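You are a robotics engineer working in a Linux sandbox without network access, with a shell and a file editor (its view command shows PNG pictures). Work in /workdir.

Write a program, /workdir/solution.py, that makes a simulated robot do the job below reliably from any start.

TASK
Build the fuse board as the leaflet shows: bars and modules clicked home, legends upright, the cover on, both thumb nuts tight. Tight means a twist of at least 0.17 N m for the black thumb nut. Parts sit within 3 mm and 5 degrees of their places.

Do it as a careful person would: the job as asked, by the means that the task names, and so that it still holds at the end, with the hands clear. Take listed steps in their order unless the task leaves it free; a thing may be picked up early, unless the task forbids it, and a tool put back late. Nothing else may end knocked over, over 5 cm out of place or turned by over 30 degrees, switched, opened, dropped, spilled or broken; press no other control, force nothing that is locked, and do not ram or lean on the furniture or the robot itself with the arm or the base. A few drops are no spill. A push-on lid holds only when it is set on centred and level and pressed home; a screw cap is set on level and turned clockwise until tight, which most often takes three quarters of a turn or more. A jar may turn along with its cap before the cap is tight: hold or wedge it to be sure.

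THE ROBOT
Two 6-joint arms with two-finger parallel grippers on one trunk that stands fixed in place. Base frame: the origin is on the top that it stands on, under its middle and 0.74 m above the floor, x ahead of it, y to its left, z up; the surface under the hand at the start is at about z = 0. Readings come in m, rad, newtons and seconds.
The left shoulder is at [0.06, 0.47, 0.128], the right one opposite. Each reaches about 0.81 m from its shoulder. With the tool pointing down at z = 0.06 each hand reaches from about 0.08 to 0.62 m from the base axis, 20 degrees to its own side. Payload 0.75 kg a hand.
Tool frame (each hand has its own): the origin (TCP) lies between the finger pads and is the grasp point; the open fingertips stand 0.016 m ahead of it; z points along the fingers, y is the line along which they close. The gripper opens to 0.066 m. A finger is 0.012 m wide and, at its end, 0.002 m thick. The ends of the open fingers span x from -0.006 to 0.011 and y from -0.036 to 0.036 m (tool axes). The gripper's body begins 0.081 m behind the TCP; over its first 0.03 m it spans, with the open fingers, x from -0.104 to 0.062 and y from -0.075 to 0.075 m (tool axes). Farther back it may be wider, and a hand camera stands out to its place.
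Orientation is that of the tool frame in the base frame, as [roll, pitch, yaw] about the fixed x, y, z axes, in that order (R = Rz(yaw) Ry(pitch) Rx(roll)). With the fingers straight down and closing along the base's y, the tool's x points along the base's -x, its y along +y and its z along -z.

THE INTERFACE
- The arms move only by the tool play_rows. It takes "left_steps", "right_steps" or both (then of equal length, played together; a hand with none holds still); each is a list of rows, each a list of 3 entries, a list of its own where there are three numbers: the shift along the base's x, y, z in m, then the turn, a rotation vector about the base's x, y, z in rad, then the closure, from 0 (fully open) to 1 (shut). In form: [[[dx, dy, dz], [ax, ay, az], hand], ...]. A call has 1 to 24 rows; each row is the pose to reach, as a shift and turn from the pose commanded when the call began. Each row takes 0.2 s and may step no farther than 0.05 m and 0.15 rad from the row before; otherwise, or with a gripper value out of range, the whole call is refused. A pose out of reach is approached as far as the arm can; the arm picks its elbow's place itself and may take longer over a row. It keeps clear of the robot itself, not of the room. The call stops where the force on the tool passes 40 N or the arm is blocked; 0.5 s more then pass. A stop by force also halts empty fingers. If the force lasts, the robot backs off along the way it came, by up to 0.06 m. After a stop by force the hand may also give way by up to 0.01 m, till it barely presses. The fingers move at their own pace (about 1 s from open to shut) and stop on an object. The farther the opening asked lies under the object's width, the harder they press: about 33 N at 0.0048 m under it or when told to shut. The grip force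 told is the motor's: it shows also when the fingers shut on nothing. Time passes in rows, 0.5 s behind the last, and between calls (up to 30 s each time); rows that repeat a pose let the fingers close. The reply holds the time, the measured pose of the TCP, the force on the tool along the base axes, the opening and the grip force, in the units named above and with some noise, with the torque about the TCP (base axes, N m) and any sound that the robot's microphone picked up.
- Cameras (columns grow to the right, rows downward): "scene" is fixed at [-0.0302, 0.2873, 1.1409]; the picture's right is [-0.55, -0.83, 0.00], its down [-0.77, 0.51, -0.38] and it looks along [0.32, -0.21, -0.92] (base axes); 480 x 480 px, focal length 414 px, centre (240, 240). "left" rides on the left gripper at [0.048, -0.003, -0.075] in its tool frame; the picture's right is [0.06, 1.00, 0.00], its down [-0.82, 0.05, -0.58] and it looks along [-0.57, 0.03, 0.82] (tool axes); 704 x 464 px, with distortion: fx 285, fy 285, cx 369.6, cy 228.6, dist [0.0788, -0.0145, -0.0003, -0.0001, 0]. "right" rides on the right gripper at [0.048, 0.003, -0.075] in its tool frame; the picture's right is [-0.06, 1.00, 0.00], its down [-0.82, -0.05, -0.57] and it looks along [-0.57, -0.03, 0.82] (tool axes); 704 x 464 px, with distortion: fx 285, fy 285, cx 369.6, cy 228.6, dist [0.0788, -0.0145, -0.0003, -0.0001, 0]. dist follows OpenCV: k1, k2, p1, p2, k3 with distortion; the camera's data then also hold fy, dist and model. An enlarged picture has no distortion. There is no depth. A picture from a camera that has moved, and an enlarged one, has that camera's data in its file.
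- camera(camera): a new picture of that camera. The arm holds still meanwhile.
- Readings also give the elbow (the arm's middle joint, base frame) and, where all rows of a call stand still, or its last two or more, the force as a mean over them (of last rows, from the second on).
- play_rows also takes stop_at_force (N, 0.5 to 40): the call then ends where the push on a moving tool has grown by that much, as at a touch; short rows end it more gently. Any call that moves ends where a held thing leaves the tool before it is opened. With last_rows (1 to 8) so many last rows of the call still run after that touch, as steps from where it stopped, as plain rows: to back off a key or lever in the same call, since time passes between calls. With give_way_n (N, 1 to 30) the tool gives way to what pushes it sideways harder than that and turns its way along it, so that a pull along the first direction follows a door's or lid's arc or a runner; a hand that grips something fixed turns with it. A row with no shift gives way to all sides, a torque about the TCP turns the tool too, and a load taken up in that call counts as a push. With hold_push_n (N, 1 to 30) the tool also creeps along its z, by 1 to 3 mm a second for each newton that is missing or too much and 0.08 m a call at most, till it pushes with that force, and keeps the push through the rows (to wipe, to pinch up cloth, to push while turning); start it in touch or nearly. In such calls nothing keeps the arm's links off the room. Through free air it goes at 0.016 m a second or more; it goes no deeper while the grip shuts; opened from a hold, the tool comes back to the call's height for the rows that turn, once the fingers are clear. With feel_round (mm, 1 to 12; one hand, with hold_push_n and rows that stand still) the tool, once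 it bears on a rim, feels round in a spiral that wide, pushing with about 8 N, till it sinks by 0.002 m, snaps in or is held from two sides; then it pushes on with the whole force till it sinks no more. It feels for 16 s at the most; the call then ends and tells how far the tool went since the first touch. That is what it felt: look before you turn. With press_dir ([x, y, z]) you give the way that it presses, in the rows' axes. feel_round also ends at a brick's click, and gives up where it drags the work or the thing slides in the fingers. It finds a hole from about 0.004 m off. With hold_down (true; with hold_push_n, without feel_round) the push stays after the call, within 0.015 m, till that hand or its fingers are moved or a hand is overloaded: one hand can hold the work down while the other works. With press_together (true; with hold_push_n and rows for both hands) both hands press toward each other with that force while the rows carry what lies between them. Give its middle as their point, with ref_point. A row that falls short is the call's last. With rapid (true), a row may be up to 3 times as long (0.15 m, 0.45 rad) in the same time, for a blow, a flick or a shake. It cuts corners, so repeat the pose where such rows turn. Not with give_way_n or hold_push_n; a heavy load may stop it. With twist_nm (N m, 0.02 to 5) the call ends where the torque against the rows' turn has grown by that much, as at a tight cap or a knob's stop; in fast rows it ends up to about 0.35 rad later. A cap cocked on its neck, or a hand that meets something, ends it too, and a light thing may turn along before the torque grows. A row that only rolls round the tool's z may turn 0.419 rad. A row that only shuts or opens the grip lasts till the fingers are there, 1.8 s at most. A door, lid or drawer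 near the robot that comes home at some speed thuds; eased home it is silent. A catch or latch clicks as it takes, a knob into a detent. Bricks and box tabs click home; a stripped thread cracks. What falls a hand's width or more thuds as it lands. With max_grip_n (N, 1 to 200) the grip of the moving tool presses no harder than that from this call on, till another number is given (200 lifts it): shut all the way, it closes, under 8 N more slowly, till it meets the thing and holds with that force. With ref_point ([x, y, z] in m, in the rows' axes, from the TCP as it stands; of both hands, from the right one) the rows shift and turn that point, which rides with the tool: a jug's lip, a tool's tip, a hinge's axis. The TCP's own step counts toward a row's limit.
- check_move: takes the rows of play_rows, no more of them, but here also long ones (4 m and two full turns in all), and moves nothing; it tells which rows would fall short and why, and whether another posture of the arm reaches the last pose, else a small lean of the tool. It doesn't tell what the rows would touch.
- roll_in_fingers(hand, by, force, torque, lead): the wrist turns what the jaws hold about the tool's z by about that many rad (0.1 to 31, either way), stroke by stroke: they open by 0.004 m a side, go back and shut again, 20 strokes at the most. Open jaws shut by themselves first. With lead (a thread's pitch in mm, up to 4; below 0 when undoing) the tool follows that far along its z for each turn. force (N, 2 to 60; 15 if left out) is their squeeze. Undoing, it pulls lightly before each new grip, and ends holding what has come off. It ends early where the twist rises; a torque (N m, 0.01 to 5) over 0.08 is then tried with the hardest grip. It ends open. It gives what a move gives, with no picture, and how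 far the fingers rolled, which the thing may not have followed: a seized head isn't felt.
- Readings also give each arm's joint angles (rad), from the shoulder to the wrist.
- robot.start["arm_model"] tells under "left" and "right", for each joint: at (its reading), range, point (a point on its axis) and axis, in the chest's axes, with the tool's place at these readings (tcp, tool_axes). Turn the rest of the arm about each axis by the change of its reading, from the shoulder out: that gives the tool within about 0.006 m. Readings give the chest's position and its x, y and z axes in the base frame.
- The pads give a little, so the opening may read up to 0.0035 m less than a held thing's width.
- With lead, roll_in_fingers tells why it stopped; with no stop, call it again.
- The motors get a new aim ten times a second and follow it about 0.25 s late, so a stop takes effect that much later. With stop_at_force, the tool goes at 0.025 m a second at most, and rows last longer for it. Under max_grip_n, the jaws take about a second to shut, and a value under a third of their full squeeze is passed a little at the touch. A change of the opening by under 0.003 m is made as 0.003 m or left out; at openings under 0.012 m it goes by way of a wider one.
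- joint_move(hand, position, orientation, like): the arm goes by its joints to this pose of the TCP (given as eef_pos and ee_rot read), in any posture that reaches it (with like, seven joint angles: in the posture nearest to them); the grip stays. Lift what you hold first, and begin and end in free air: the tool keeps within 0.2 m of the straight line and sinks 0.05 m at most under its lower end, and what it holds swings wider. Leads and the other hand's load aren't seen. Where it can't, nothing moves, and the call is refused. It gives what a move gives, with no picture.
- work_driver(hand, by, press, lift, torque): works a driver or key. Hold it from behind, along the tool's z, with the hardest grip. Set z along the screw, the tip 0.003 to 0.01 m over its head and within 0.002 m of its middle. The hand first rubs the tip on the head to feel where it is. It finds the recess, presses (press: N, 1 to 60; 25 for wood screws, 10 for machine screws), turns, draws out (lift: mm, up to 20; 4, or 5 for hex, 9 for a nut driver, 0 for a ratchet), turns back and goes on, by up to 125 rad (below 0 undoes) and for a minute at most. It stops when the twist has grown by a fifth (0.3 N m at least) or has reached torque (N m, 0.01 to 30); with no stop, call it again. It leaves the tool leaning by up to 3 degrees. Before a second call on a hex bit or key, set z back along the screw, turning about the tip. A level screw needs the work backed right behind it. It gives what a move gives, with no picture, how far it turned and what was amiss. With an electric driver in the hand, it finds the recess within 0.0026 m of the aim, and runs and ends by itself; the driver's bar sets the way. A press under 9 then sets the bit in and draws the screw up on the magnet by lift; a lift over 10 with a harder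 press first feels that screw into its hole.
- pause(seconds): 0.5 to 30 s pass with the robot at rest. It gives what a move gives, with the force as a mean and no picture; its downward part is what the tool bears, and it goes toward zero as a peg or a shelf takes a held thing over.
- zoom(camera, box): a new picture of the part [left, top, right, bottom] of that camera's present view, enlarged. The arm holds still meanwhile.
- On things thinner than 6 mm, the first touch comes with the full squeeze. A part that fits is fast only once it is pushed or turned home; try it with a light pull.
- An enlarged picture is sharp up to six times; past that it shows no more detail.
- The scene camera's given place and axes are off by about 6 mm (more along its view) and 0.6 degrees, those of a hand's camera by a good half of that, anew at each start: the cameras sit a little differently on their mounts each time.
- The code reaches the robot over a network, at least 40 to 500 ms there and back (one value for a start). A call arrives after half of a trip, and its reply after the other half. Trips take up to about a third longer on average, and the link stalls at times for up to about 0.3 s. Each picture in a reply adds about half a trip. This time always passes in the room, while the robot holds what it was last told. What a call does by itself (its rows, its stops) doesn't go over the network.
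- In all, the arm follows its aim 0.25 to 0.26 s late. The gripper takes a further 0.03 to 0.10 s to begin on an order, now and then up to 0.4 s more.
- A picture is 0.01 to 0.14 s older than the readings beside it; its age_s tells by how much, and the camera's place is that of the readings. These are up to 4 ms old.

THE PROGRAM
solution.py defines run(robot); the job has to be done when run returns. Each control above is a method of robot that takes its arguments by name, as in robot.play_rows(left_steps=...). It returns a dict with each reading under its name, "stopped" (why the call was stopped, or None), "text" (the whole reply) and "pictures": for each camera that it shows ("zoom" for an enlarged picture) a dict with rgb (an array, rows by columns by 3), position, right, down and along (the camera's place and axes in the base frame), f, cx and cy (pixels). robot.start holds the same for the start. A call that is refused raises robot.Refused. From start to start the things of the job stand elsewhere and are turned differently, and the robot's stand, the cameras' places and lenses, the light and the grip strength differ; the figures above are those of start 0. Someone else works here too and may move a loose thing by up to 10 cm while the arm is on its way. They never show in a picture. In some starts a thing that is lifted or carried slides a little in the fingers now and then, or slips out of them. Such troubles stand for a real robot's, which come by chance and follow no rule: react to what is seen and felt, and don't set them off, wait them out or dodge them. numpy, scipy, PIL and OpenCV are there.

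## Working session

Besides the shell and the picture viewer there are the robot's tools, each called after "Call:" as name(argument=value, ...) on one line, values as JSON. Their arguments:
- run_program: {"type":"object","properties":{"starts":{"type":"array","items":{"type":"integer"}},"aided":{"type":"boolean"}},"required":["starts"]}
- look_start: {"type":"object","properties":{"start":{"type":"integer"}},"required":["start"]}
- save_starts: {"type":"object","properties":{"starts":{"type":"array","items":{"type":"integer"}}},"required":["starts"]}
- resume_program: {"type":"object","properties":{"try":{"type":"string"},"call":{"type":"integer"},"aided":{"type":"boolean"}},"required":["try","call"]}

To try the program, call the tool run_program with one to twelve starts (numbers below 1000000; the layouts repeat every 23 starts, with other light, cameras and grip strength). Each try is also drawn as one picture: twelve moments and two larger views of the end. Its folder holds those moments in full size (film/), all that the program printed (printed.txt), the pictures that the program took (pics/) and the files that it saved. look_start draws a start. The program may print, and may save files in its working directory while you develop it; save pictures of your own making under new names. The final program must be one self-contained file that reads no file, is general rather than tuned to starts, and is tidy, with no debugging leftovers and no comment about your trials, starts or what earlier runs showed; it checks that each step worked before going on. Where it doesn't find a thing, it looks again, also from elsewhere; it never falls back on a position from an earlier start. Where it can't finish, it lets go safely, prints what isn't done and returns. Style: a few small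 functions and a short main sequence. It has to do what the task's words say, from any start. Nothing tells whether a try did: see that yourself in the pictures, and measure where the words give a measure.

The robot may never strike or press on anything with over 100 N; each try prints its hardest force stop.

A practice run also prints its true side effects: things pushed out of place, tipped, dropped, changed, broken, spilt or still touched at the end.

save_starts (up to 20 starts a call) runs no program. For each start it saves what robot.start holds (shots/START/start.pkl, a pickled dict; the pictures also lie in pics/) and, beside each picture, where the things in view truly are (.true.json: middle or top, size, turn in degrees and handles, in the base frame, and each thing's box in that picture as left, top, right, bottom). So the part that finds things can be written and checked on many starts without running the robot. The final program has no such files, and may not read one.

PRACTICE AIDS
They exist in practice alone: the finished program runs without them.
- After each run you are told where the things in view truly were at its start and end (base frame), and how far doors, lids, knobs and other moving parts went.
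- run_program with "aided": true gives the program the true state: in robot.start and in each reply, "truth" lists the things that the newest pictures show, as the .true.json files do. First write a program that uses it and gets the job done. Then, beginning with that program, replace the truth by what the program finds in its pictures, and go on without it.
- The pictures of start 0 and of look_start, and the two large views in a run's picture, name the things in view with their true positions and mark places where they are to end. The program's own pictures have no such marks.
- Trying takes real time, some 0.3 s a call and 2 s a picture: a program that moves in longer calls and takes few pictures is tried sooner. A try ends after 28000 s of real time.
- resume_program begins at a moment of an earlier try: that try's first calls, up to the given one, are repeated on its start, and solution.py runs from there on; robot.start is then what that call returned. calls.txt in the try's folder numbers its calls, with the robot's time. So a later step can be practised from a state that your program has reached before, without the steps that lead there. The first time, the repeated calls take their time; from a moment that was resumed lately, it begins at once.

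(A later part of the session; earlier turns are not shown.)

```bash
cd /workdir && cat src/k_main.py; cat zs.py
```

```text
def clear_hands(bench):
    for arm in bench.arms:
        free_hand(bench, arm)
        park(bench, arm)


def run(robot):
    bench, steps = Bench(robot), [(kind, seat) for kind in KINDS for seat in kind.seats]
    try:
        persist(bench, find_box, tries=3)
        persist(bench, survey)
        while steps:
            kind, seat = steps[0]
            if kind is MODULES[0]:
                with suppress(Setback):
                    persist(bench, stage_nuts, tries=4)
            persist(bench, mount, kind, bench.box @ seat)
            steps.pop(0)
        print("The fuse board is built.")
    except Setback as trouble:
        print(f"Stopped because {trouble}. Not done: {', '.join(kind.name for kind, _ in steps)}.")
    try:
        persist(bench, clear_hands, tries=3)
    except Setback as trouble:
        print(f"The hands are not clear: {trouble}.")
from tools import *
import sys
# zs.py RUN START cols scale callfrom callto : the zoom pictures of a final-build run, by call number
run,st,cols,scale,a,b=int(sys.argv[1]),sys.argv[2],int(sys.argv[3]),float(sys.argv[4]),int(sys.argv[5]),int(sys.argv[6])
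d='/workdir/runs/%03d_start%s'%(run,st)
calls=[int(l.split()[0]) for l in open(d+'/calls.txt') if l.split()[-1]=='zoom']; fs=sorted(glob.glob(d+'/pics/*_zoom.png'),key=lambda f:int(f.split('/')[-1].split('_')[0]))
out=[]
for c,f in zip(calls,fs):
    if a<=c<=b:
        x=np.ascontiguousarray(gam(im(f),.7)); x=cv2.resize(x,(704,464)); cv2.putText(x,str(c),(5,40),0,1.4,(255,255,0),3); out.append(x)
grid(out,cols,'/workdir/v/a.png',scale)
```

```bash
cd /workdir && export OMP_NUM_THREADS=1 && python zs.py 37 108 4 0.55 510 604
```

```text
(no output)
```

View /workdir/v/a.png

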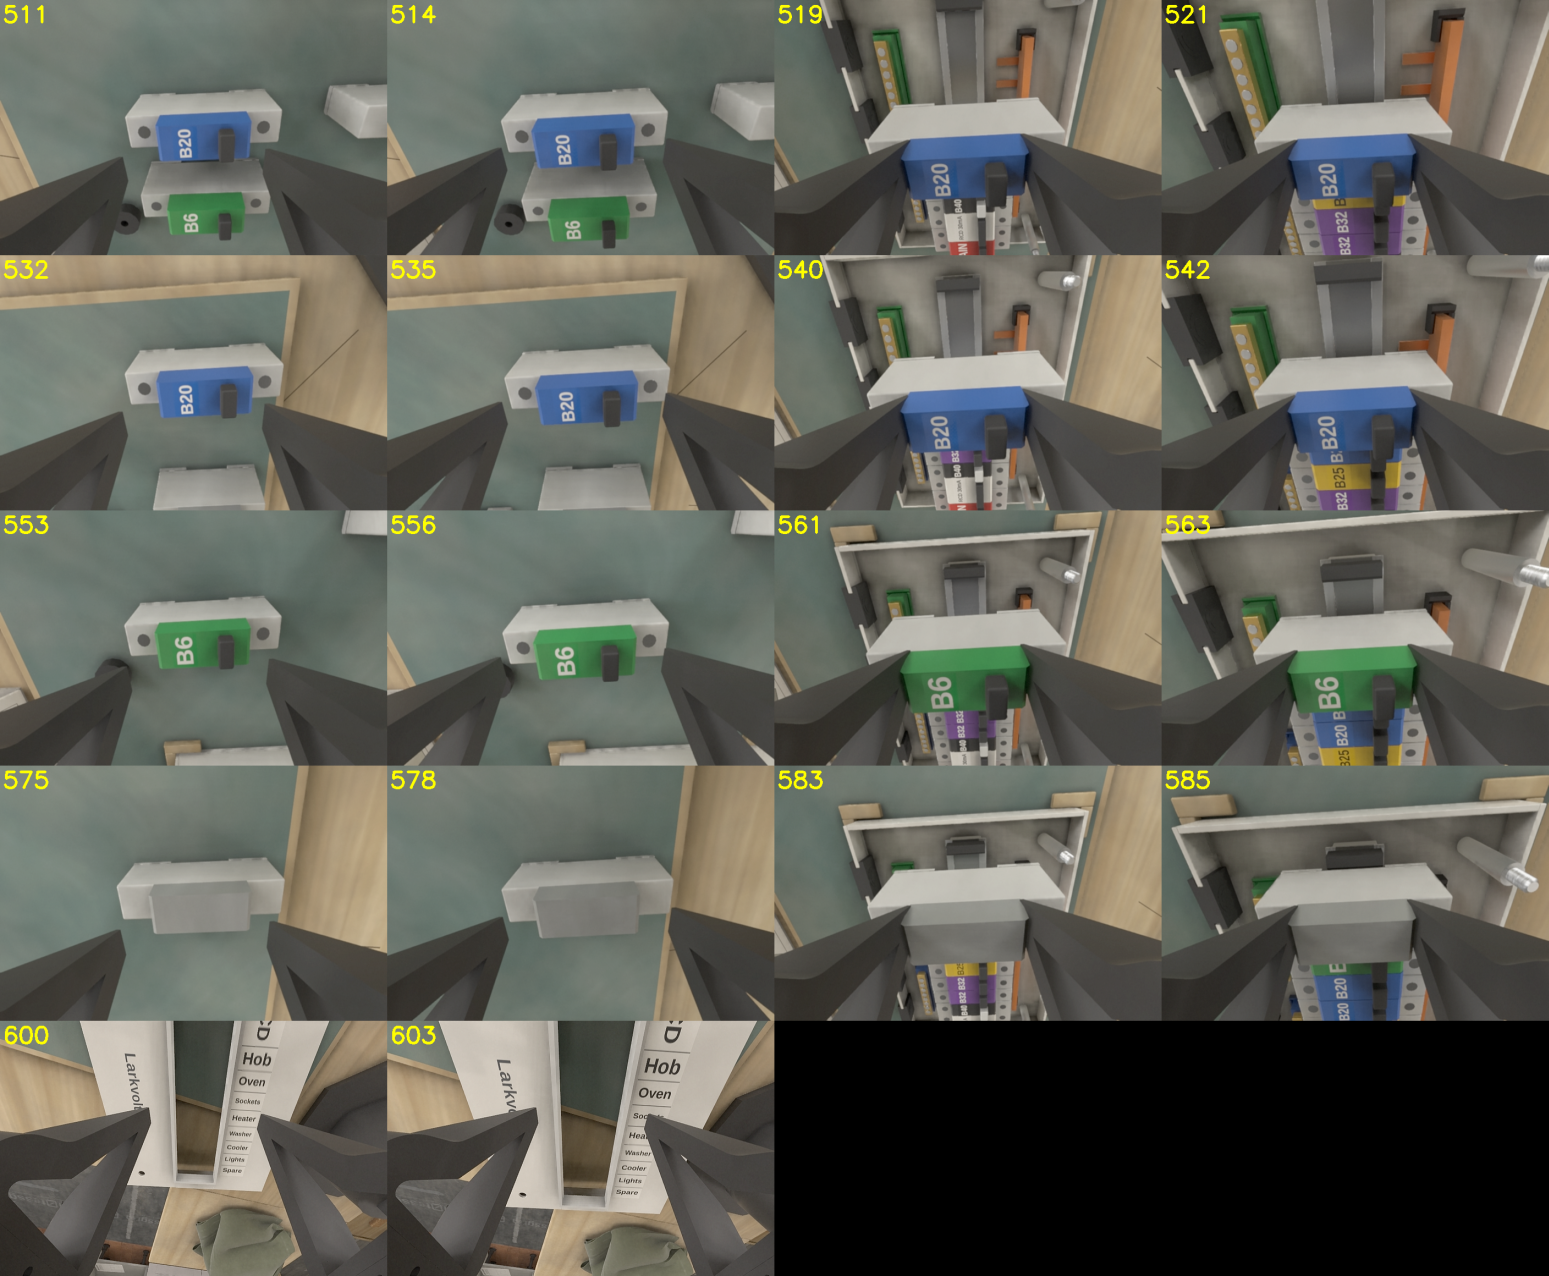

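```bash
cd /workdir && export OMP_NUM_THREADS=1 && python zs.py 37 108 4 0.55 604 690
```

```text
(no output)
```

View /workdir/v/a.png

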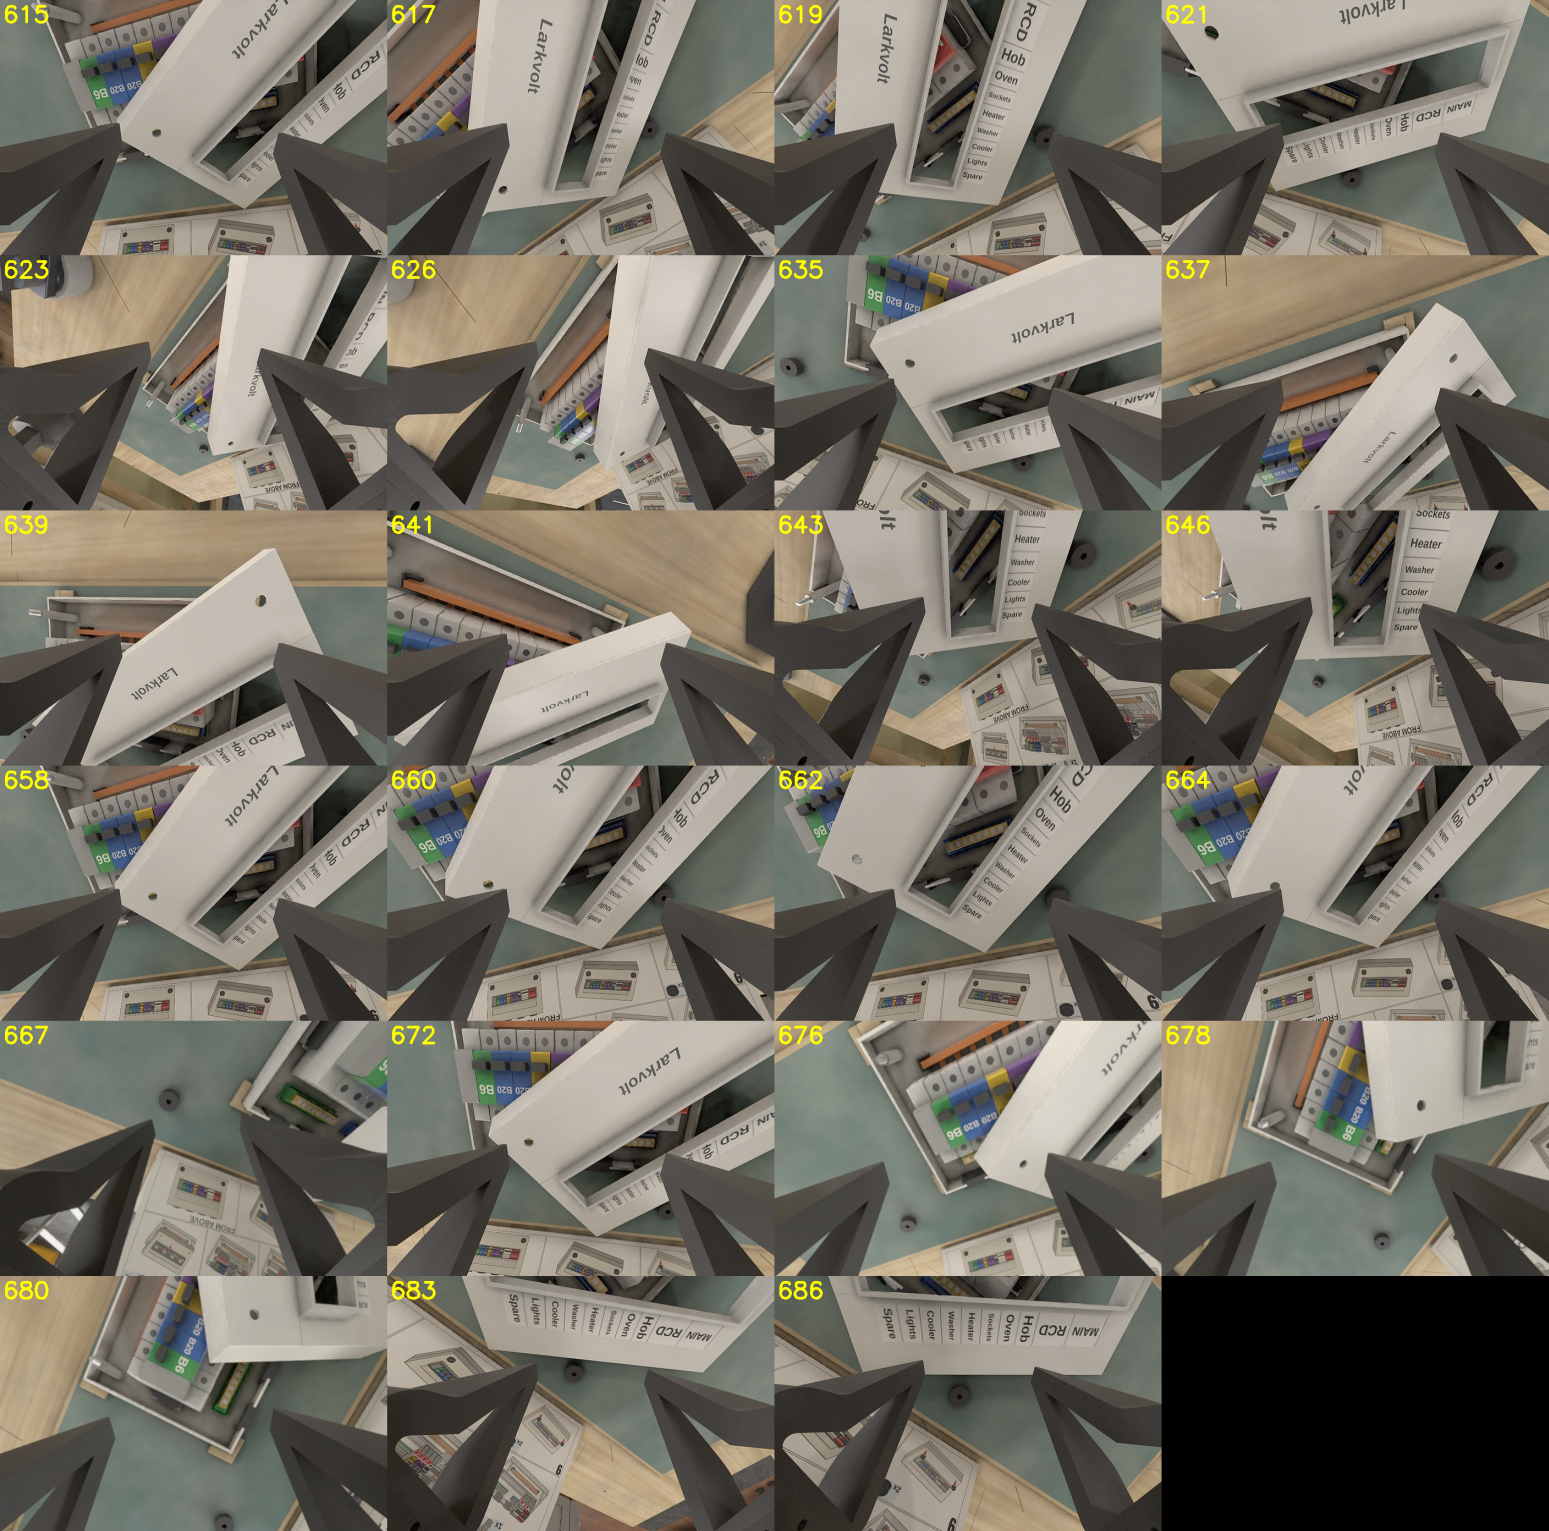

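```bash
cd /workdir && export OMP_NUM_THREADS=1 && python zs.py 37 108 5 0.44 687 810; awk 'NR>=700' runs/037_start108/calls.txt | awk '{printf "%s:%s:%s ", $1,$2,substr($4,1,4)}'
```

```text
700:1193.3:zoom 701:1196.1:play 702:1196.2:zoom 703:1204.2:play 704:1207.9:play 705:1208.0:zoom 706:1210.0:play 707:1210.8:play 708:1215.4:play 709:1215.5:zoom 710:1217.3:play 711:1217.5:zoom 712:1219.7:play 713:1219.9:zoom 714:1223.1:play 715:1223.3:zoom 716:1235.6:play 717:1235.7:zoom 718:1237.5:play 719:1238.3:play 720:1240.5:play 721:1240.6:zoom 722:1243.7:play 723:1243.8:zoom 724:1245.6:play 725:1245.8:zoom 726:1249.0:play 727:1249.2:zoom 728:1255.9:play 729:1256.1:zoom 730:1257.8:play 731:1259.7:play 732:1260.0:zoom 733:1261.8:play 734:1262.7:play 735:1264.2:play 736:1264.4:zoom 737:1266.1:play 738:1266.3:zoom 739:1268.5:play 740:1268.6:zoom 741:1271.4:play 742:1271.6:zoom 743:1280.4:play 744:1280.5:zoom 745:1282.3:play 746:1284.0:play 747:1284.2:zoom 748:1287.2:play 749:1289.0:play 750:1289.8:play 751:1291.5:play 752:1293.2:play 753:1294.0:play 754:1294.9:play 755:1298.0:play 756:1298.2:zoom 757:1300.2:play 758:1300.3:zoom 759:1302.4:play 760:1302.5:zoom 761:1304.7:play 762:1304.9:zoom 763:1315.2:play 764:1315.3:zoom 765:1316.8:play 766:1318.3:play 767:1318.5:zoom 768:1320.8:play 769:1322.4:play 770:1324.0:play 771:1329.4:play 772:1333.8:play 773:1334.0:zoom 774:1336.0:play 775:1336.2:zoom 776:1338.1:play 777:1341.3:play 778:1346.2:play 779:1349.3:play 780:1350.5:play 781:1350.6:zoom 782:1352.2:play 783:1355.6:play 784:1356.4:join 785:1357.2:play 786:1359.1:play 787:1364.0:play 788:1364.2:zoom 789:1366.0:play 790:1369.4:play 791:1370.2:join 792:1371.1:play 793:1374.3:play 794:1376.5:play 795:1376.7:zoom 796:1378.5:play 797:1381.5:play 798:1382.4:play 799:1383.5:play 800:1385.1:play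 801:1386.0:play 802:1386.8:play 803:1389.3:play 804:1390.2:play 
```

View /workdir/v/a.png

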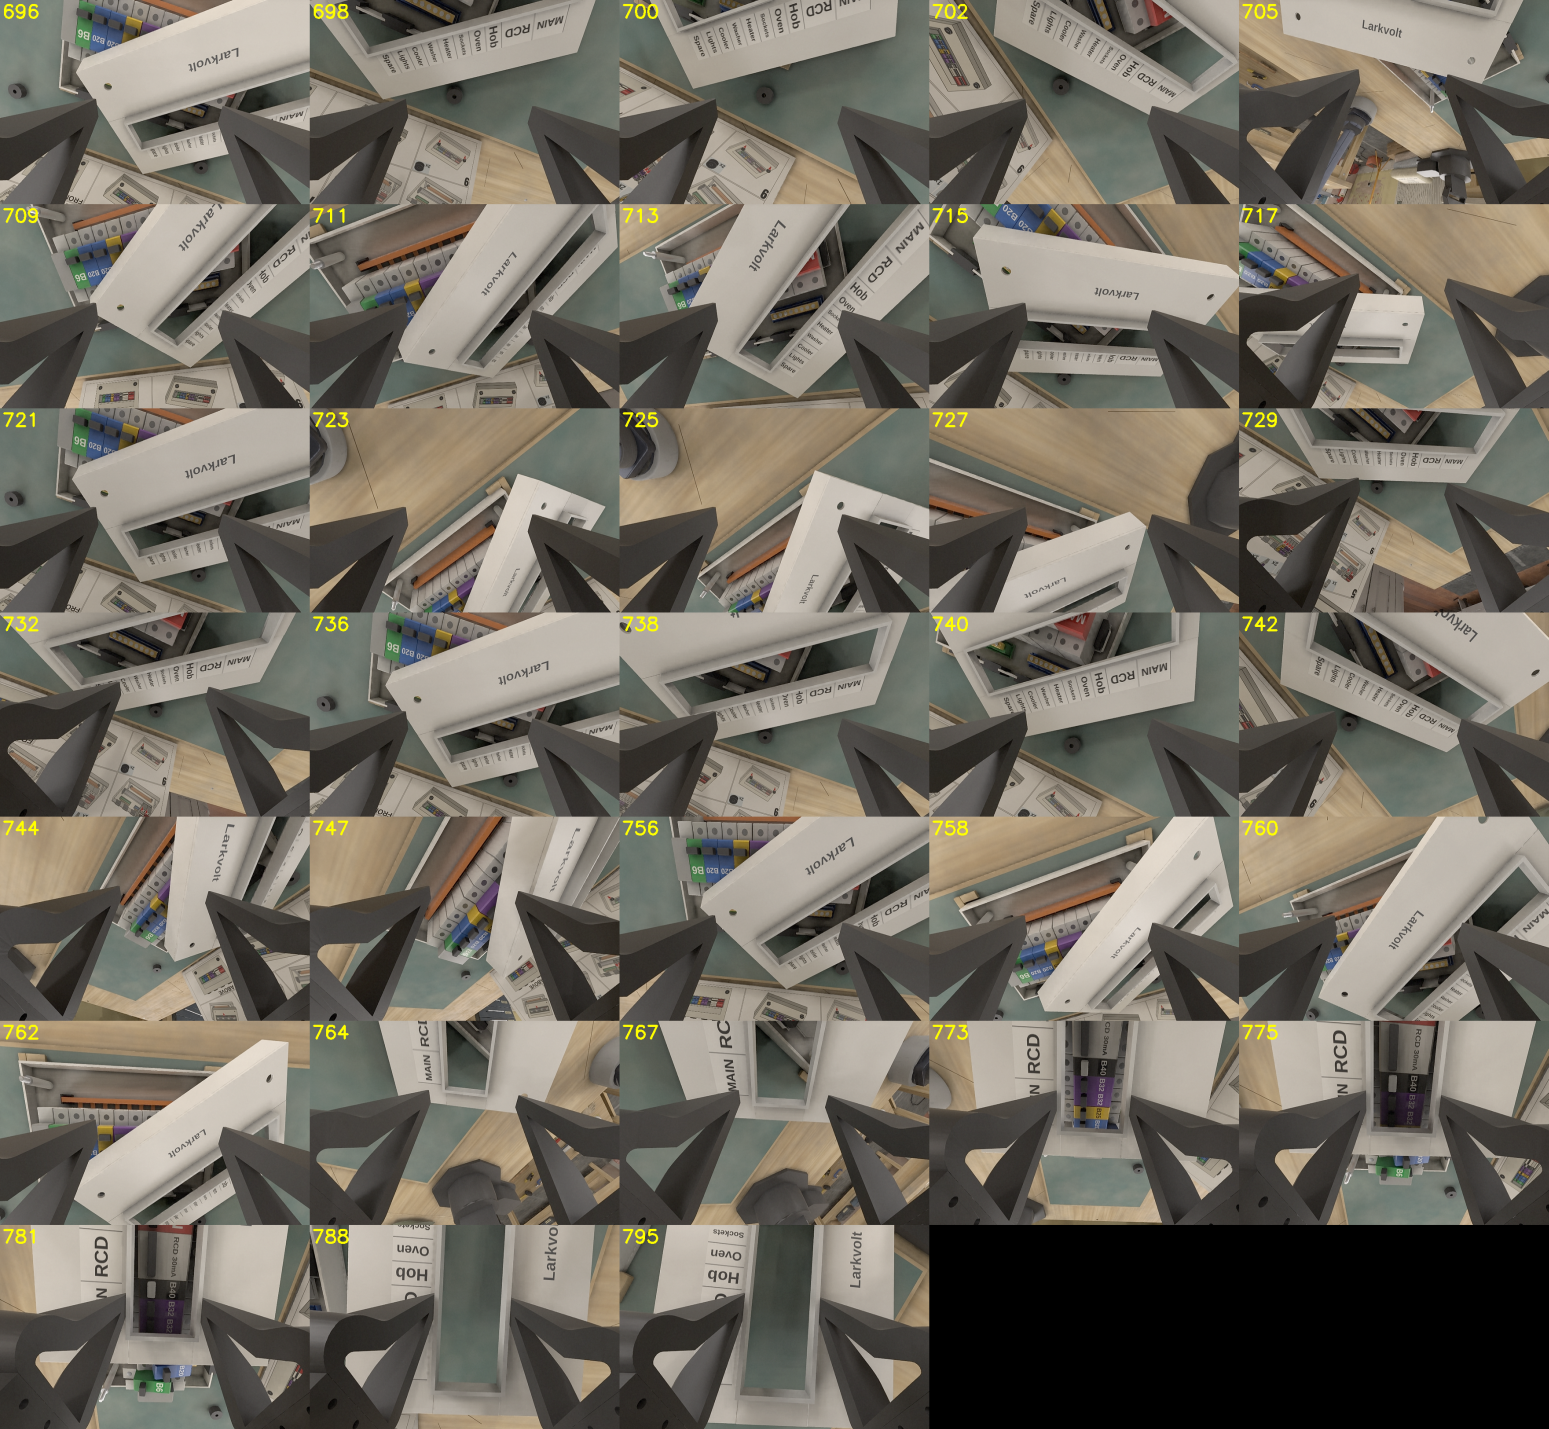

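```bash
cd /workdir && cat src/g_find.py src/h_look.py
```

```text
# ---------------------------------------------------------------- finding things

TOLERANCE = [.14, .04, .021] + np.linalg.norm(TINTS[:, 1:], axis=1, keepdims=True) * [0, .16, .13]
CELL = 4 * MM


class Part:
    """A part at pose T; it is sure once it has been seen from close by, and counts the tries to get hold of it."""

    def __init__(self, kind, T):
        self.kind, self.T, self.seated, self.sure, self.tries = kind, T, False, False, 0


def misfit(tints, shade):
    """How far each tint is from each paint, in any light between full and its shade."""
    d = abs(tints[:, None] - np.float32(shade[:, None, None] / 2 * X + TINTS))
    d[..., 0] = np.maximum(d[..., 0] - .3 - abs(shade[:, None]) / 2, 0)
    return ((d / np.float32(TOLERANCE)) ** 2).sum(-1)


class Sight:
    """A view at half size, as evidence: what each pixel looks like, and how well the known things explain it."""

    def __init__(self, view, things, expected=()):
        self.view, self.free, self.pixel = view, view.free[:-1:2, ::2] > 0, view.T[2, 3] / view.f * 2
        self.size, self.free = np.array(self.free.shape[::-1]), self.free.ravel()
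        uv = np.mgrid[:self.size[1], :self.size[0]][::-1].reshape(2, -1).T * 2 + .5
        image = cv2.resize(view.image[:2 * self.size[1]], self.size, interpolation=cv2.INTER_AREA)
        self.rays, tints = view.rays(uv), (np.log(image.reshape(-1, 3) - 6) @ TO_TINT).astype(np.float32)
        ground = view.T[:3, 3] + self.rays * (view.T[2, 3] - .02) / np.maximum(-self.rays[:, 2:], .01)
        self.on_bench = self.free & (abs(ground[:, :2] - [.34, .03]) < [.3, .54]).all(1)
        self.far, self.paint, _ = cast(view.T[:3, 3], self.rays, things)
        far, paint, _ = cast(view.T[:3, 3], self.rays, expected)
        paint = np.where(far < self.far, paint, self.paint)
        tints -= self.white(tints, paint)
        self.match = 1 / (1 + (misfit(tints, self.shade(tints, paint)) / 5) ** 2)
        self.match[(image.min(2) > 225).ravel() & (image.max(2) > 262).ravel(), PAINT["white"]] = 1
        self.match[:, PAINT["unknown"]] = self.match[:, PAINT["mat"]:PAINT["wood"] + 1].max(1)
        self.add([])

    def hide_floor(self):
        """Leaves out the wide dark areas, which lie beyond the table's edge."""
        dark = (self.match[:, PAINT["black"]] - self.explained).clip(0) * self.free
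        self.free = self.free & (self.blur(dark, .14) < .24 * self.blur(1. * self.free, .14))

    def add(self, things):
        far, paint, _ = cast(self.view.T[:3, 3], self.rays, things)
        self.paint, self.far = np.where(far < self.far, paint, self.paint), np.minimum(far, self.far)
        self.explained = self.match[np.arange(len(self.paint)), self.paint]

    def worth(self, shape, T):
        """The area that a thing at this pose would explain anew."""
        far, paint, _ = cast(self.view.T[:3, 3], self.rays, [(shape, T)])
        cells = np.flatnonzero(self.free & (far < self.far + 3 * MM))
        return (self.match[cells, paint[cells]] - self.explained[cells]).sum()

    def hints(self, kind, size):
        """How much each pixel hints at the middle of an unknown patch of the kind's colour; wide ones count less."""
        hint = (self.match[:, kind.key] - self.explained).clip(0) ** 2 * self.free
        middle, around = (self.blur(hint, k * size) for k in (1, 5))
        return self.on_bench * middle ** 3 * self.pixel ** 2 / (around + .01)

    def patches(self, colour, height):
        """The middles of the patches of a colour, taken to lie at this height."""
        shown = self.on_bench & (self.match[:, PAINT[colour]] > self.match[:, :3].max(1).clip(.1))
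        count, labels = cv2.connectedComponents(np.uint8(self.blur(1. * shown, .008) > .01).reshape(self.size[::-1]))
        eye, patches = self.view.T[:3, 3], (self.rays[shown & (labels.ravel() == k)] for k in range(1, count))
        return [eye + (rays / rays[:, 2:]).mean(0) * (height - eye[2])
                for rays in patches if len(rays) * self.pixel ** 2 > 1e-4]

    def blur(self, values, size):
        return cv2.blur(values.reshape(self.size[::-1]), (int(size / self.pixel) + 1,) * 2).ravel()

    def shade(self, tints, paint):
        """How much darker than they should be the box, the mat and the table are around each pixel."""
        off = tints - TINTS[paint]
        weight = self.on_bench * (paint < 3) / (1 + ((off / TOLERANCE[paint])[:, 1:] ** 2).sum(1) / 4) ** 2
        return self.blur(weight * off[:, 0], .04) / (self.blur(weight, .04) + .03)

    def white(self, tints, paint):
        """The tint of white here: that which makes most of the view white, mat or wood, best where it should be."""
        some = np.random.default_rng(0).choice(len(tints), 500, p=(self.on_bench + 1e-6) / (self.on_bench + 1e-6).sum())
        tints, paint = tints[some], paint[some]
        guesses = np.vstack([(tints[:120, None] - TINTS[:3]).reshape(-1, 3), [4.8, .1, .03]]).astype(np.float32)
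        guesses = guesses[(abs(guesses[:, 1:] - [.1, .03]) < [.3, .08]).all(1)]
        d = (((tints - guesses[:, None])[:, :, None] - TINTS[:3]) ** 2 / (TOLERANCE[:3] + [.15, 0, 0]) ** 2).sum(-1)
        votes = (np.where(np.arange(3) == paint[:, None], 1, .5) / (1 + d / 2)).max(2).sum(1)
        return guesses[np.argsort(-votes)[:5]].mean(0)


def likeness(sights, kind, poses, count):
    """For each pose of a part: the area explained anew, the share with the right colour, and how often it is seen."""
    shape = kind.shape
    P, normals, paint, area = surface(shape, count)
    sums, classes = np.zeros((4, len(poses), 2)), np.c_[np.ones(len(P)), paint == kind.key].astype(np.float32)
    for sight in sights:
        view = sight.view
        T = (inv(view.T) @ poses).astype(np.float32)
        uv = view.pixels(T[:, :3, :3] @ shape.middle + T[:, :3, 3])
        margin = view.f * shape.radius / np.maximum(T[:, 2, 3:], .01)
        near = np.flatnonzero((abs(uv - sight.size) < sight.size + margin).all(1))
        C = (T[near, :3, :3] @ P.T.astype(np.float32) + T[near, :3, 3:]).transpose(0, 2, 1)
        u, v = np.clip(view.pixels(C) / 2 + .25, 0, sight.size - 1).astype(int).transpose(2, 0, 1)
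        cells, far = v * sight.size[0] + u, np.linalg.norm(C, axis=2)
        eyes = -np.einsum("nij,ni->nj", T[near, :3, :3], T[near, :3, 3])
        facing = np.maximum(eyes @ normals.T - (P * normals).sum(1), 0) / far
        shown = facing * (sight.free[cells] & (sight.far[cells] > far - 3 * MM))
        sums[:, near] += np.array([shown * sight.match[cells, paint], shown * sight.explained[cells], shown,
                                   shown / (facing.sum(1, keepdims=True) + 1e-9)]) @ classes
    match, explained, seen, views = sums
    right = match / (seen + 1e-6)
    return (match - explained)[:, 0] * area / (views[:, 0] + .7) * right[:, 1], right.min(1), views.min(1)


def height_map(things):
    """The height of the highest thing over each cell of the bench, with its walls drawn in by a cell."""
    xy, eye = np.mgrid[0:.7:CELL, -.7:.7:CELL].transpose(1, 2, 0), np.array([.35, 0, 60])
    rays = np.c_[xy.reshape(-1, 2), np.zeros(xy[..., 0].size)] - eye
    rays /= np.linalg.norm(rays, axis=1, keepdims=True)
    heights = (eye[2] + cast(eye, rays, things)[0] * rays[:, 2]).clip(0).reshape(xy.shape[:2])
    return cv2.erode(heights, np.ones((2, 2)))


def grounded(poses, shape, heights):
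    """The poses, raised or lowered till the shape rests on the height map."""
    P = (poses[:, :3, :3] @ surface(shape, 200)[0].T + poses[:, :3, 3:]).transpose(1, 0, 2)
    i, j = (np.clip((P[k] + .7 * k) / CELL + .5, 0, heights.shape[k] - 1).astype(int) for k in (0, 1))
    poses[:, 2, 3] += (heights[i, j] - P[2]).max(1)
    return poses


def guesses(sights, kind, rests, rng, count=8000):
    """Poses that lay the kind's telling colour on patches of that colour which nothing explains."""
    P, _, paint, _ = surface(kind.shape, 1000)
    P = P[paint == kind.key]
    hints = np.cumsum(np.concatenate([sight.hints(kind, 2 * np.median(P.std(0))) for sight in sights]))
    drawn = zip(*divmod(np.searchsorted(hints, rng.uniform(0, hints[-1], count)), len(sights[0].rays)))
    eyes, rays = np.array([(sights[k].view.T[:3, 3], sights[k].rays[pixel]) for k, pixel in drawn]).transpose(1, 0, 2)
    poses, headings = np.tile(np.eye(4), (count, 1, 1)), rng.uniform(0, 2 * np.pi, (count, 1))
    poses[:, :3, :3] = Rotation.from_rotvec(headings * Z).as_matrix() @ rng.choice(rests, count)
    marks = P.mean(0) + (rng.choice(P, count) - P.mean(0)) * rng.random((count, 1))
    marks = np.einsum("nij,nj->ni", poses[:, :3, :3], marks)
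    z = MAT_TOP + marks[:, 2] - (poses[:, 2, :3] @ kind.shape.frame[::5].T).min(1)
    poses[:, :3, 3] = eyes + rays * ((z - eyes[:, 2]) / rays[:, 2].clip(max=-.2))[:, None] - marks
    return poses


def distinct(poses, scores, shape, most):
    """Indices of the best poses that differ from each other."""
    middles, scores, kept = poses[:, :3, :3] @ shape.middle + poses[:, :3, 3], scores.copy(), []
    while len(kept) < most and scores.max() > 0:
        k = scores.argmax()
        far = np.linalg.norm(middles - middles[k], axis=1) / shape.radius
        alike = abs((poses[:, :3, :3] * poses[k, :3, :3]).sum(1)).min(1) > .9
        scores *= np.where(far > 1, 1, np.where(alike & (far < .3), 0, .82))
        kept.append(k)
    return kept


def jostled(poses, shape, size, rng):
    """The poses, each moved a little at random: most along the shape's length and about it, and seldom out of level."""
    R, half = poses[:, :3, :3], (shape.high - shape.low) / 2
    scales = np.sqrt([half * shape.radius / 36, shape.radius / np.sqrt(shape.radius ** 2 - half ** 2) / 30])
    shifts, turns = np.einsum("nij,knj->kni", R, rng.normal(0, size, (2, len(R), 3)) * scales[:, None])
    turns[(rng.random(len(R)) < .7) | (shape.radius > .1), :2] = 0
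    new = poses.copy()
    new[:, :3, :3] = Rotation.from_rotvec(turns).as_matrix() @ R
    new[:, :3, 3] += shifts + (R - new[:, :3, :3]) @ shape.middle
    return new


def candidates(sights, kind, rests, heights, rng):
    """Likely poses of a kind, by colour alone: many guesses, the best of them bettered step by step."""
    shape, poses = kind.shape, guesses(sights, kind, rests, rng)
    poses = np.vstack([grounded(some, shape, heights) for some in np.split(poses, 8)])
    scores = np.concatenate([likeness(sights, kind, some, 200)[0] for some in np.split(poses, 8)])
    for most, size in ((120, 1), (90, .8), (60, .6), (40, .4), (30, .3), (24, .2)):
        kept = poses[distinct(poses, scores, shape, most)]
        if not len(kept):
            return []
        others = jostled(np.repeat(kept, 1200 // most - 1, axis=0), shape, size, rng)
        poses = grounded(np.vstack([kept, others]), shape, heights)
        scores = likeness(sights, kind, poses, 300)[0] * usual(kind, poses)
    return list(poses[distinct(poses, scores, shape, 8 + 4 * len(kind.seats))])


def usual(kind, poses):
    """Less than 1 for poses that lean, or that the kind does not like to rest in."""
    up = poses[..., 2, :3]
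    tilt, liked = np.arccos(abs(up).max(-1).clip(0, 1)), (up @ np.array(kind.rests)[:, 2].T).max(-1) > .7
    return (1 - .4 * tilt) * np.where(liked, 1, .7)


def variants(kind):
    """Moves that leave a part looking much the same: half turns within its bounds, and last two slides along it."""
    shape, axes = kind.shape, (0 * Z, Y, X, Z)[:4 if kind.folds == 1 else 2]
    turns = [pose(shape.middle, rot(axis * np.pi)) @ pose(-shape.middle) for axis in axes]
    return turns + [pose(way * .1 * X * (shape.high - shape.low)) for way in (-1, 1)]


def fit_part(views, shape, T, others, cov):
    """The pose of one thing by its edges, and the share of them that is matched."""
    middle = pose(apply(T, shape.middle))
    found, _, share = fit(views, [(shape, T)], others, middle, cov)
    return found @ inv(middle) @ T, share


def best_sights(sights, shape, T, most=3):
    """The sights that show the thing largest."""
    P = apply(T, shape.frame[::7])
    size = np.array([v.sees(v.project(P)).mean() ** 2 * v.f / np.linalg.norm(v.T[:3, 3] - P.mean(0))
                     for v in (sight.view for sight in sights)])
    return [sights[k] for k in np.argsort(-size)[:most] if size[k] > 0]


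def right_way_up(view, T):
    """A grommet's pose, turned over if the view shows its grooved foot where its flat top should be, or the reverse."""
    rise = normalised(apply(inv(T), view.T[:3, 3]) - GROMMET.middle)[2]
    face = view.project(apply(T, np.array(lattice(range(-9, 10), np.arange(-4, 4.1, .25), [25 * (rise > 0)])) * MM))
    plain = abs(rise) > .45 and view.sees(face).all() and np.ptp(face[:33], axis=0).max() > 8
    shades = np.median(view.colours(face.reshape(19, 33, 2)).mean(-1), axis=0)
    return T @ variants(GROMMET_KIND)[1] if plain and (np.ptp(np.log(shades)) > .19) == (rise > 0) else T


def right_way_round(views, T):
    """The cover's pose, turned round if the views show a hole more clearly where it would then have one."""
    def clearest(T):
        contrasts = [0]
        for view, x in itertools.product(views, (-112, 112)):
            patch = view.project(apply(T, np.array(lattice(range(x - 9, x + 10), range(-79, -60), [35])) * MM))
            shades = np.log(view.colours(patch.reshape(19, 19, 2)).mean(-1))
            rim = min(shades[[0, -1]].min(), shades[:, [0, -1]].min())
            contrasts.append((rim - shades.min()) * (view.sees(patch).mean() > .5))
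        return max(contrasts)

    turned = T @ pose(R=rot(Z * np.pi))
    return turned if clearest(turned) > clearest(T) + .3 else T


def confirm(sights, kind, T, others, doubt=1):
    """Fits a guessed pose by its edges, and takes the variant of it that looks best; gives the share matched too."""
    sights, shape = best_sights(sights, kind.shape, T), kind.shape
    views, cov = [sight.view for sight in sights], doubt ** 2 * spread(2 + shape.radius / MM / 30, 6 / doubt ** .5)
    T, share = fit_part(views, shape, T, others, cov)
    if share > .2 and shape is GROMMET:
        return right_way_up(views[0], T), share
    if shape is COVER:
        return right_way_round(views, T), share
    for _ in range(2 * (share > .2)):
        poses = np.array([T @ move for move in variants(kind)])
        worths = np.array([max(0., sum(sight.worth(shape, P) for sight in sights)) for P in poses]) * usual(kind, poses)
        best = np.argmax(np.r_[worths[:-2], .98 * worths[-2:]])
        variant = fit_part(views, shape, poses[best], others, cov) if best else (T, 0)
        if variant[1] < .85 * share:
            break
        T, share = variant
    return T, share


def levelled(shape, T):
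    """The pose, made level if it nearly is."""
    up = np.round(T[2, :3])
    tilt = np.cross(T[:3, :3] @ up, Z)
    if np.linalg.norm(up) > 1 or np.linalg.norm(tilt) > 4 * DEG:
        return T
    return moved(T @ pose(shape.middle), np.r_[0, 0, 0, tilt]) @ pose(-shape.middle)


def box_in(view):
< truncated lines 272-273 >
..., [(None, 0)]
    for blue, green in itertools.product(sight.patches("blue", height), sight.patches("green", height)):
        if abs(np.linalg.norm(green - blue) - 2 * SOCKET[0] * MM) < .02:
            T = pose(green, rot(Z * np.arctan2(*(green - blue)[1::-1]))) @ pose(-SOCKET * MM)
            fits += [fit([view], [(BOX, T), (JIG, T)], [], T, spread([6, 6, 8], [3, 3, 4]))[::2]]
    return max(fits, key=itemgetter(1))


def choose(sights, pool, things, heights, wanted):
    """Takes from a pool of (kind, pose) those that hold up, the most deserving first."""
    queue = [[np.inf, kind, T, None] for kind, T in pool]
    while queue:
        entry = queue.pop(np.argmax([entry[0] for entry in queue]))
        merit, kind, T, share = entry
        gain, right, _ = np.ravel(likeness(sights, kind, T[None], 2000))
        if kind not in wanted or right < .25 or gain < .05 * np.sort(kind.shape.high - kind.shape.low)[1:].prod():
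            continue
        afloat = T[2, 3] - grounded(np.array([T]), kind.shape, heights)[0, 2, 3]
        now = gain * usual(kind, T) * (share or .6) ** 2 / (1 + (afloat / .01) ** 2)
        if now < .9 * merit:
            queue.append([now, kind, T, share])
        elif share is None:
            T, share = confirm(sights, kind, T, things)
            FOUND(kind.name, T, share, gain, right)
            queue.append([np.inf, kind, T, share])
        elif share > .35 or right > .43 and (share * right > .16 or share > .25):
            FOUND("=> " + kind.name, T, share, gain, right)
            wanted.remove(kind)
            things.append((kind.shape, T))
            for sight in sights:
                sight.add(things[-1:])
            yield Part(kind, levelled(kind.shape, T))


def discover(views, things, wanted):
    """Looks in the views for these kinds (one entry a part), beside the known things. Gives the parts found."""
    sights, found, rng = [Sight(view, things) for view in views], [], np.random.default_rng(len(things))
    things, wanted = list(things), list(wanted)
    for sight in sights:
        sight.hide_floor()
    for turn, colours in enumerate(("white", "red yellow purple blue green orange", "shell grey black", None, None)):
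        kinds = [kind for kind in dict.fromkeys(wanted) if not colours or kind.key in map(PAINT.get, colours.split())]
        heights, pool = height_map(things) if kinds else None, []
        for kind in kinds:
            rests = kind.rests + (ON_X + ON_Y + UPSIDE_DOWN) * int(turn == 4 and kind.shape.radius < .08)
            pool += [(kind, T) for T in candidates(sights, kind, rests, heights, rng)]
        found += choose(sights, pool, things, heights, wanted)
    return found


# ---------------------------------------------------------------- looking

SIGHT_LINE = rot(-Y * 13 * DEG)


def snap(arm, points=None):
    """An enlarged picture of the points, or of all the space before the fingers; its pose is in the tool frame."""
    size, to_camera = np.array(arm.eye.free.shape[::-1]), inv(arm.tool() @ arm.mount)
    uv = np.array([[150, 0], [590, 0]]) if points is None else arm.eye.pixels(apply(to_camera, points))
    low, high = uv.min(0).clip(0, size), uv.max(0).clip(0, size)
    half = size / 2 * np.clip(max((high - low + 40) / size), .3, .98)
    middle = np.clip((low + high) / 2, half, size - half)
    box = np.r_[middle - half, middle + half].astype(int).tolist()
    reply = arm.robot.zoom(camera=arm.side, box=box)
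    arm.listen(reply)
    view = View(reply["pictures"]["zoom"])
    view.T = arm.mount
    return view


def place_view(bench, arm, view):
    """Gives the view its pose on the bench, and masks the robot in it."""
    other, view.T = bench.other(arm), arm.tool() @ arm.mount
    robot = [(fingers(round(arm.opening / MM), 1.2), arm.tool()), *hand(other.tool(), other.opening),
             *limbs(other, other.q), *trunk(arm, TRUNK_MASK)]
    view.hide(apply(inv(view.T) @ T, corners) for shape, T in robot for corners in shape.corners)
    return view


def calibrate(bench, arm, view):
    """Corrects the view's pose, and the arm's errors, by the box and what is seated in it; gives the share matched."""
    doubt, built, T = arm.expect(), bench.assembly(), arm.tool()
    others = bench.things()[len(built):] + [thing for a in bench.arms for thing in load(a, a.tool())]
    if outline(place_view(bench, arm, view), built, others)[5].sum() < 800:
        return 0
    found, doubt, share = fit([view], built, others, T, doubt)
    LOG("cal", arm.side, share, gap(found, T) / U)
    if share > .3:
        arm.learn(T @ inv(found) @ T, doubt)
        view.T = arm.tool() @ arm.mount
    return share


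def look(bench, arm, points=None):
    view = snap(arm, points)
    calibrate(bench, arm, view)
    return view


def viewpoint(bench, arm, point, distance, slant=(0, 0), rolls=range(-180, 180, 20)):
    """Joint readings at which the camera sees the point from this far, slanted from above as near as it can be."""
    found, toward = [], (arm.shoulder[:3, 3] - point) * [1, 1, 0]
    for nearer, farther, roll in itertools.product((0, .15, .3, .5, .8, -.9, -1.5), (0, .07), rolls):
        back = normalised(np.r_[slant, 1] + nearer * normalised(toward))
        tilt = rot(np.cross(Z, back) / np.sinc(np.arccos(back[2]) / np.pi))
        R = tilt @ rot(Z * roll * DEG) @ rot(Y * np.pi) @ SIGHT_LINE.T
        q = arm.solve(pose(point + (distance + farther) * back - R @ arm.mount[:3, 3], R))
        if q is not None:
            found.append((6 * abs(nearer) + 70 * farther + abs(q - arm.q).max(), q))
    for _, q in sorted(found, key=first):
        if clearance(body(arm, q), bench.things()) > .019 and own_room(arm, q, .066) > .012:
            return q
    raise Setback(f"the {arm.side} arm finds no place to look from")


def look_from(bench, arm, *where):
    travel(bench, arm, viewpoint(bench, arm, *where))
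    if arm.opening < .06:
        arm.open_to(.066)
    return snap(arm)


def find_camera(bench, arm):
    """Finds how the camera sits on the hand by the open fingertips: they are what stays dark from view to view."""
    rolls = arm.sign * np.array([[30], [-30], [-90], [-150]]) + [-20, 0, 20]
    views = [look_from(bench, arm, np.r_[bench.rng.normal(MIDDLE, .02), 0], .28, (0, 0), some) for some in rolls]
    views[0].image = np.max([view.image for view in views], axis=0)
    fits = [fit(views[:1], [(FINGERTIPS, T)], [(BACKDROP, T)], T, spread(2.5, .5))
            for T in map(pose, MM * np.array(lattice(*[(-6, 0, 6)] * 3)))]
    T, _, share = max(fits, key=itemgetter(2))
    LOG("mount", share, T[:3, 3] / MM, turn_of(T) / DEG)
    if share < .41:
        raise Setback(f"the {arm.side} camera does not show the fingertips well")
    arm.mount = inv(T) @ arm.mount


def align(bench, arm, point):
    """Seeks the box about this point, and calibrates the arm against it. Tells whether that held up."""
    arm.forget()
    view = look_from(bench, arm, point, .38, (0, 0), (-15, 0, 15))
    box, share = box_in(place_view(bench, arm, view))
    LOG("box seen", share, None if box is None else box[:3, 3] / MM)
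    if share < .35:
        return False
    if bench.box is None:
        bench.box = pose([*box[:2, 3], MAT_TOP], rot(Z * np.arctan2(*box[1::-1, 0])))
    arm.learn(bench.box @ inv(box) @ arm.tool(), spread(2, .5))
    calibrate(bench, arm, view)
    for slant, roll in (((-.3, .3 * arm.sign), -90), ((.1, .3 * arm.sign), -150), ((-.4, 0), 30)):
        view = look_from(bench, arm, bench.box[:3, 3], .24, slant, arm.sign * roll + np.array([-20, 0, 20]))
        if calibrate(bench, arm, view) < .38:
            return False
        SHOW("align", view, bench)
    return True


def find_box(bench):
    """Calibrates both arms against the box, and centres the bench's frame on the robot."""
    for arm in bench.arms:
        park(bench, bench.other(arm))
        find_camera(bench, arm)
        for x, y in ((.32, .03), (.3, -.06), (.3, .12), (.25, 0), (.38, 0)):
            if arm is bench.arms[0]:
                bench.box = None
            if align(bench, arm, np.array([x, y, 0])):
                break
        else:
            raise Setback("the box is not found")
        if arm is bench.arms[0]:
            arm.error[16], height = 0, arm.error[16]
            bench.box = inv(arm.frames(arm.q, arm.error)[0]) @ bench.box
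            arm.error[14:18] = 0, 0, height, 0


def see_box(bench, arm):
    """The box's pose, measured against its jig."""
    park(bench, bench.other(arm))
    view = place_view(bench, arm, look_from(bench, arm, bench.box[:3, 3] + .03 * X, .32, (0, 0), (-15, 0, 15)))
    things, count, tool = bench.things(), len(bench.assembly()), arm.tool()
    view.T = tool @ inv(fit([view], things[:1], things[1:], tool, arm.expect())[0]) @ view.T
    T, _, share = fit([view], things[1:count], things[:1] + things[count:], bench.box, spread([6, 6, 3], 2))
    SHOW("box", view, bench, share, (apply(inv(bench.box) @ T, block(-.135, .135, -.095, .095, 0, 0)[::2]) - block(-.135, .135, -.095, .095, 0, 0)[::2]).T / MM)
    return T if share > .3 else bench.box


def search(bench, views):
    """Adds the missing parts that these views show."""
    missing = [kind for kind in KINDS for _ in range(len(kind.seats) - sum(part.kind is kind for part in bench.parts))]
    found = discover(views, bench.things(), missing)
    bench.parts += found
    SHOW("search", views, bench)
    return found


def survey(bench):
    """Looks over the whole bench for the missing parts, from other sides each time."""
    views, slant = [], bench.rng.uniform([-.25, -.2], [.1, .2]) * bool(bench.parts)
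    for arm in bench.arms[::-1]:
        park(bench, bench.other(arm))
        for x, y in ((.47, .1), (.32, .12), (.17, .14), (.17, .33), (.32, .38), (.47, .38)):
            views.append(look_from(bench, arm, np.array([x, y * arm.sign, .02]), .36, slant, (-15, 0, 15)))
            calibrate(bench, arm, views[-1])
    search(bench, views)


def nearest_arm(bench, point):
    arm = bench.arms[int(point[1] < 0)]
    park(bench, bench.other(arm))
    return arm


def search_about(bench, point):
    """Looks from three sides for the parts near a point that are missing, or no longer lie as they did."""
    arm, views = nearest_arm(bench, point), []
    for slant in [(-.3, 0), (.1, .3), (.1, -.3)] + bench.rng.uniform(-.1, .1, (3, 2)):
        views.append(look_from(bench, arm, point, .3, slant))
        calibrate(bench, arm, views[-1])
    sights = [Sight(view, bench.things()) for view in views]
    for part in bench.loose():
        _, right, seen = np.ravel(likeness(sights, part.kind, part.T[None], 2000))
        if np.linalg.norm(apply(part.T, part.kind.shape.middle) - point) < .13 and seen > .25 and right < .42:
            LOG("gone", part.kind.name, right, seen)
            bench.parts.remove(part)
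    for part in search(bench, views):
        part.sure = True


def locate(bench, kind, seat):
    """The loose part of this kind at the seat, else the leftmost.

    One that is missing is sought where it was last, then all over, and then with all loose parts told apart anew.
    """
    if bench.lost_at is not None:
        point, bench.lost_at = bench.lost_at, None
        search_about(bench, point)
    for attempt in range(4):
        parts = [part for part in bench.loose() if part.kind is kind]
        if parts:
            return max(parts, key=lambda part: part.T[1, 3] + (apart(part.T, seat)[0] < .04))
        if attempt == 2:
            bench.parts = [part for part in bench.parts if part.seated or part.kind is COVER_KIND]
        if attempt < 3:
            survey(bench)
    raise Setback(f"no {kind.name} is to be seen")


def lose(bench, part):
    """Forgets a part, so that it is sought anew, first where it was."""
    bench.parts = [other for other in bench.parts if other is not part]
    bench.lost_at = apply(part.T, part.kind.shape.middle) * [1, 1, 0] + .02 * Z


def measure(views, part, others):
    """The part's pose in these views, if it is about where it should be; else None."""
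    sights, found = [Sight(view, others, [(part.kind.shape, part.T)]) for view in views], []
    for doubt in (1, 3):
        T, share = confirm(sights, part.kind, part.T, others, doubt)
        right = likeness(sights, part.kind, T[None], 2000)[1][0]
        SHOW("part", views[0], [(part.kind.shape, T)], others, part.kind.name, share, right, gap(part.T, T) / U)
        if (share > .2 and right > .25 or share > .38 and right > .1) and lowest([(part.kind.shape, T)]) > -.008:
            found.append((share * right / doubt ** .15, T))
            if share > .4 and right > .6:
                break
    return max(found, key=first, default=(0, None))[1]


def see_part(bench, arm, part, *earlier_views):
    """Measures a part that lies before the hand, or that the other hand offers. Gives the view."""
    shape, giver, before = part.kind.shape, bench.other(arm), part.T
    view = look(bench, arm, apply(part.T, shape.middle) + block(-1, 1, -1, 1, 0, 0) * (shape.radius + .01))
    T = measure([view, *earlier_views], part, bench.things(part))
    if giver.held is part:
        part.T = before if T is None else T
        giver.grip = inv(part.T) @ before @ giver.grip
    elif T is None:
        lose(bench, part)
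        raise Setback(f"the {part.kind.name} is not where it was")
    else:
        T, ray = levelled(shape, T), normalised(apply(T, shape.middle) - view.T[:3, 3])
        height = clearance([(shape, T)], bench.floors())
        part.T = shifted(T, ray * height / 2) if abs(height) < .004 else T
    if apart(before, part.T)[1] > 25 * DEG:
        raise Setback(f"the {part.kind.name} lies otherwise than it seemed")
    return view


def see_aslant(bench, arm, part, axis, *earlier_views):
    """Measures a part from above and from the side: along this level axis, from the end that is nearer to the arm."""
    shape, side = part.kind.shape, axis * np.sign(axis @ (arm.shoulder - part.T)[:3, 3])
    travel(bench, arm, viewpoint(bench, arm, apply(part.T, shape.middle), .14 + 2 * shape.radius, .9 * side[:2]))
    see_part(bench, arm, part, *earlier_views)


def see_load(bench, arm):
    """Measures where the hand is, and how its part lies in it."""
    part, shape, found = arm.held, arm.held.kind.shape, []
    view = look(bench, arm, apply(arm.tool() @ inv(arm.grip), shape.frame) if shape is COVER else None)
    for doubt in (1, 4):
        cov = spread([1.5 * doubt, .4 * doubt, 1.5 * doubt], [1, 2.5 * doubt, 1], arm.tool())
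        T, share = fit_part([view], shape, arm.tool() @ inv(arm.grip), bench.things(), cov)
        SHOW("load", view, [(shape, T), *bench.assembly()], bench.things()[len(bench.assembly()):], part.kind.name, share, gap(inv(arm.grip), inv(arm.tool()) @ T) / U)
        found.append((share / doubt ** .1, T))
        if share > .45:
            break
    share, T = max(found, key=first)
    if share > .15:
        arm.grip = inv(T) @ arm.tool()
    part.T = arm.tool() @ inv(arm.grip)
```

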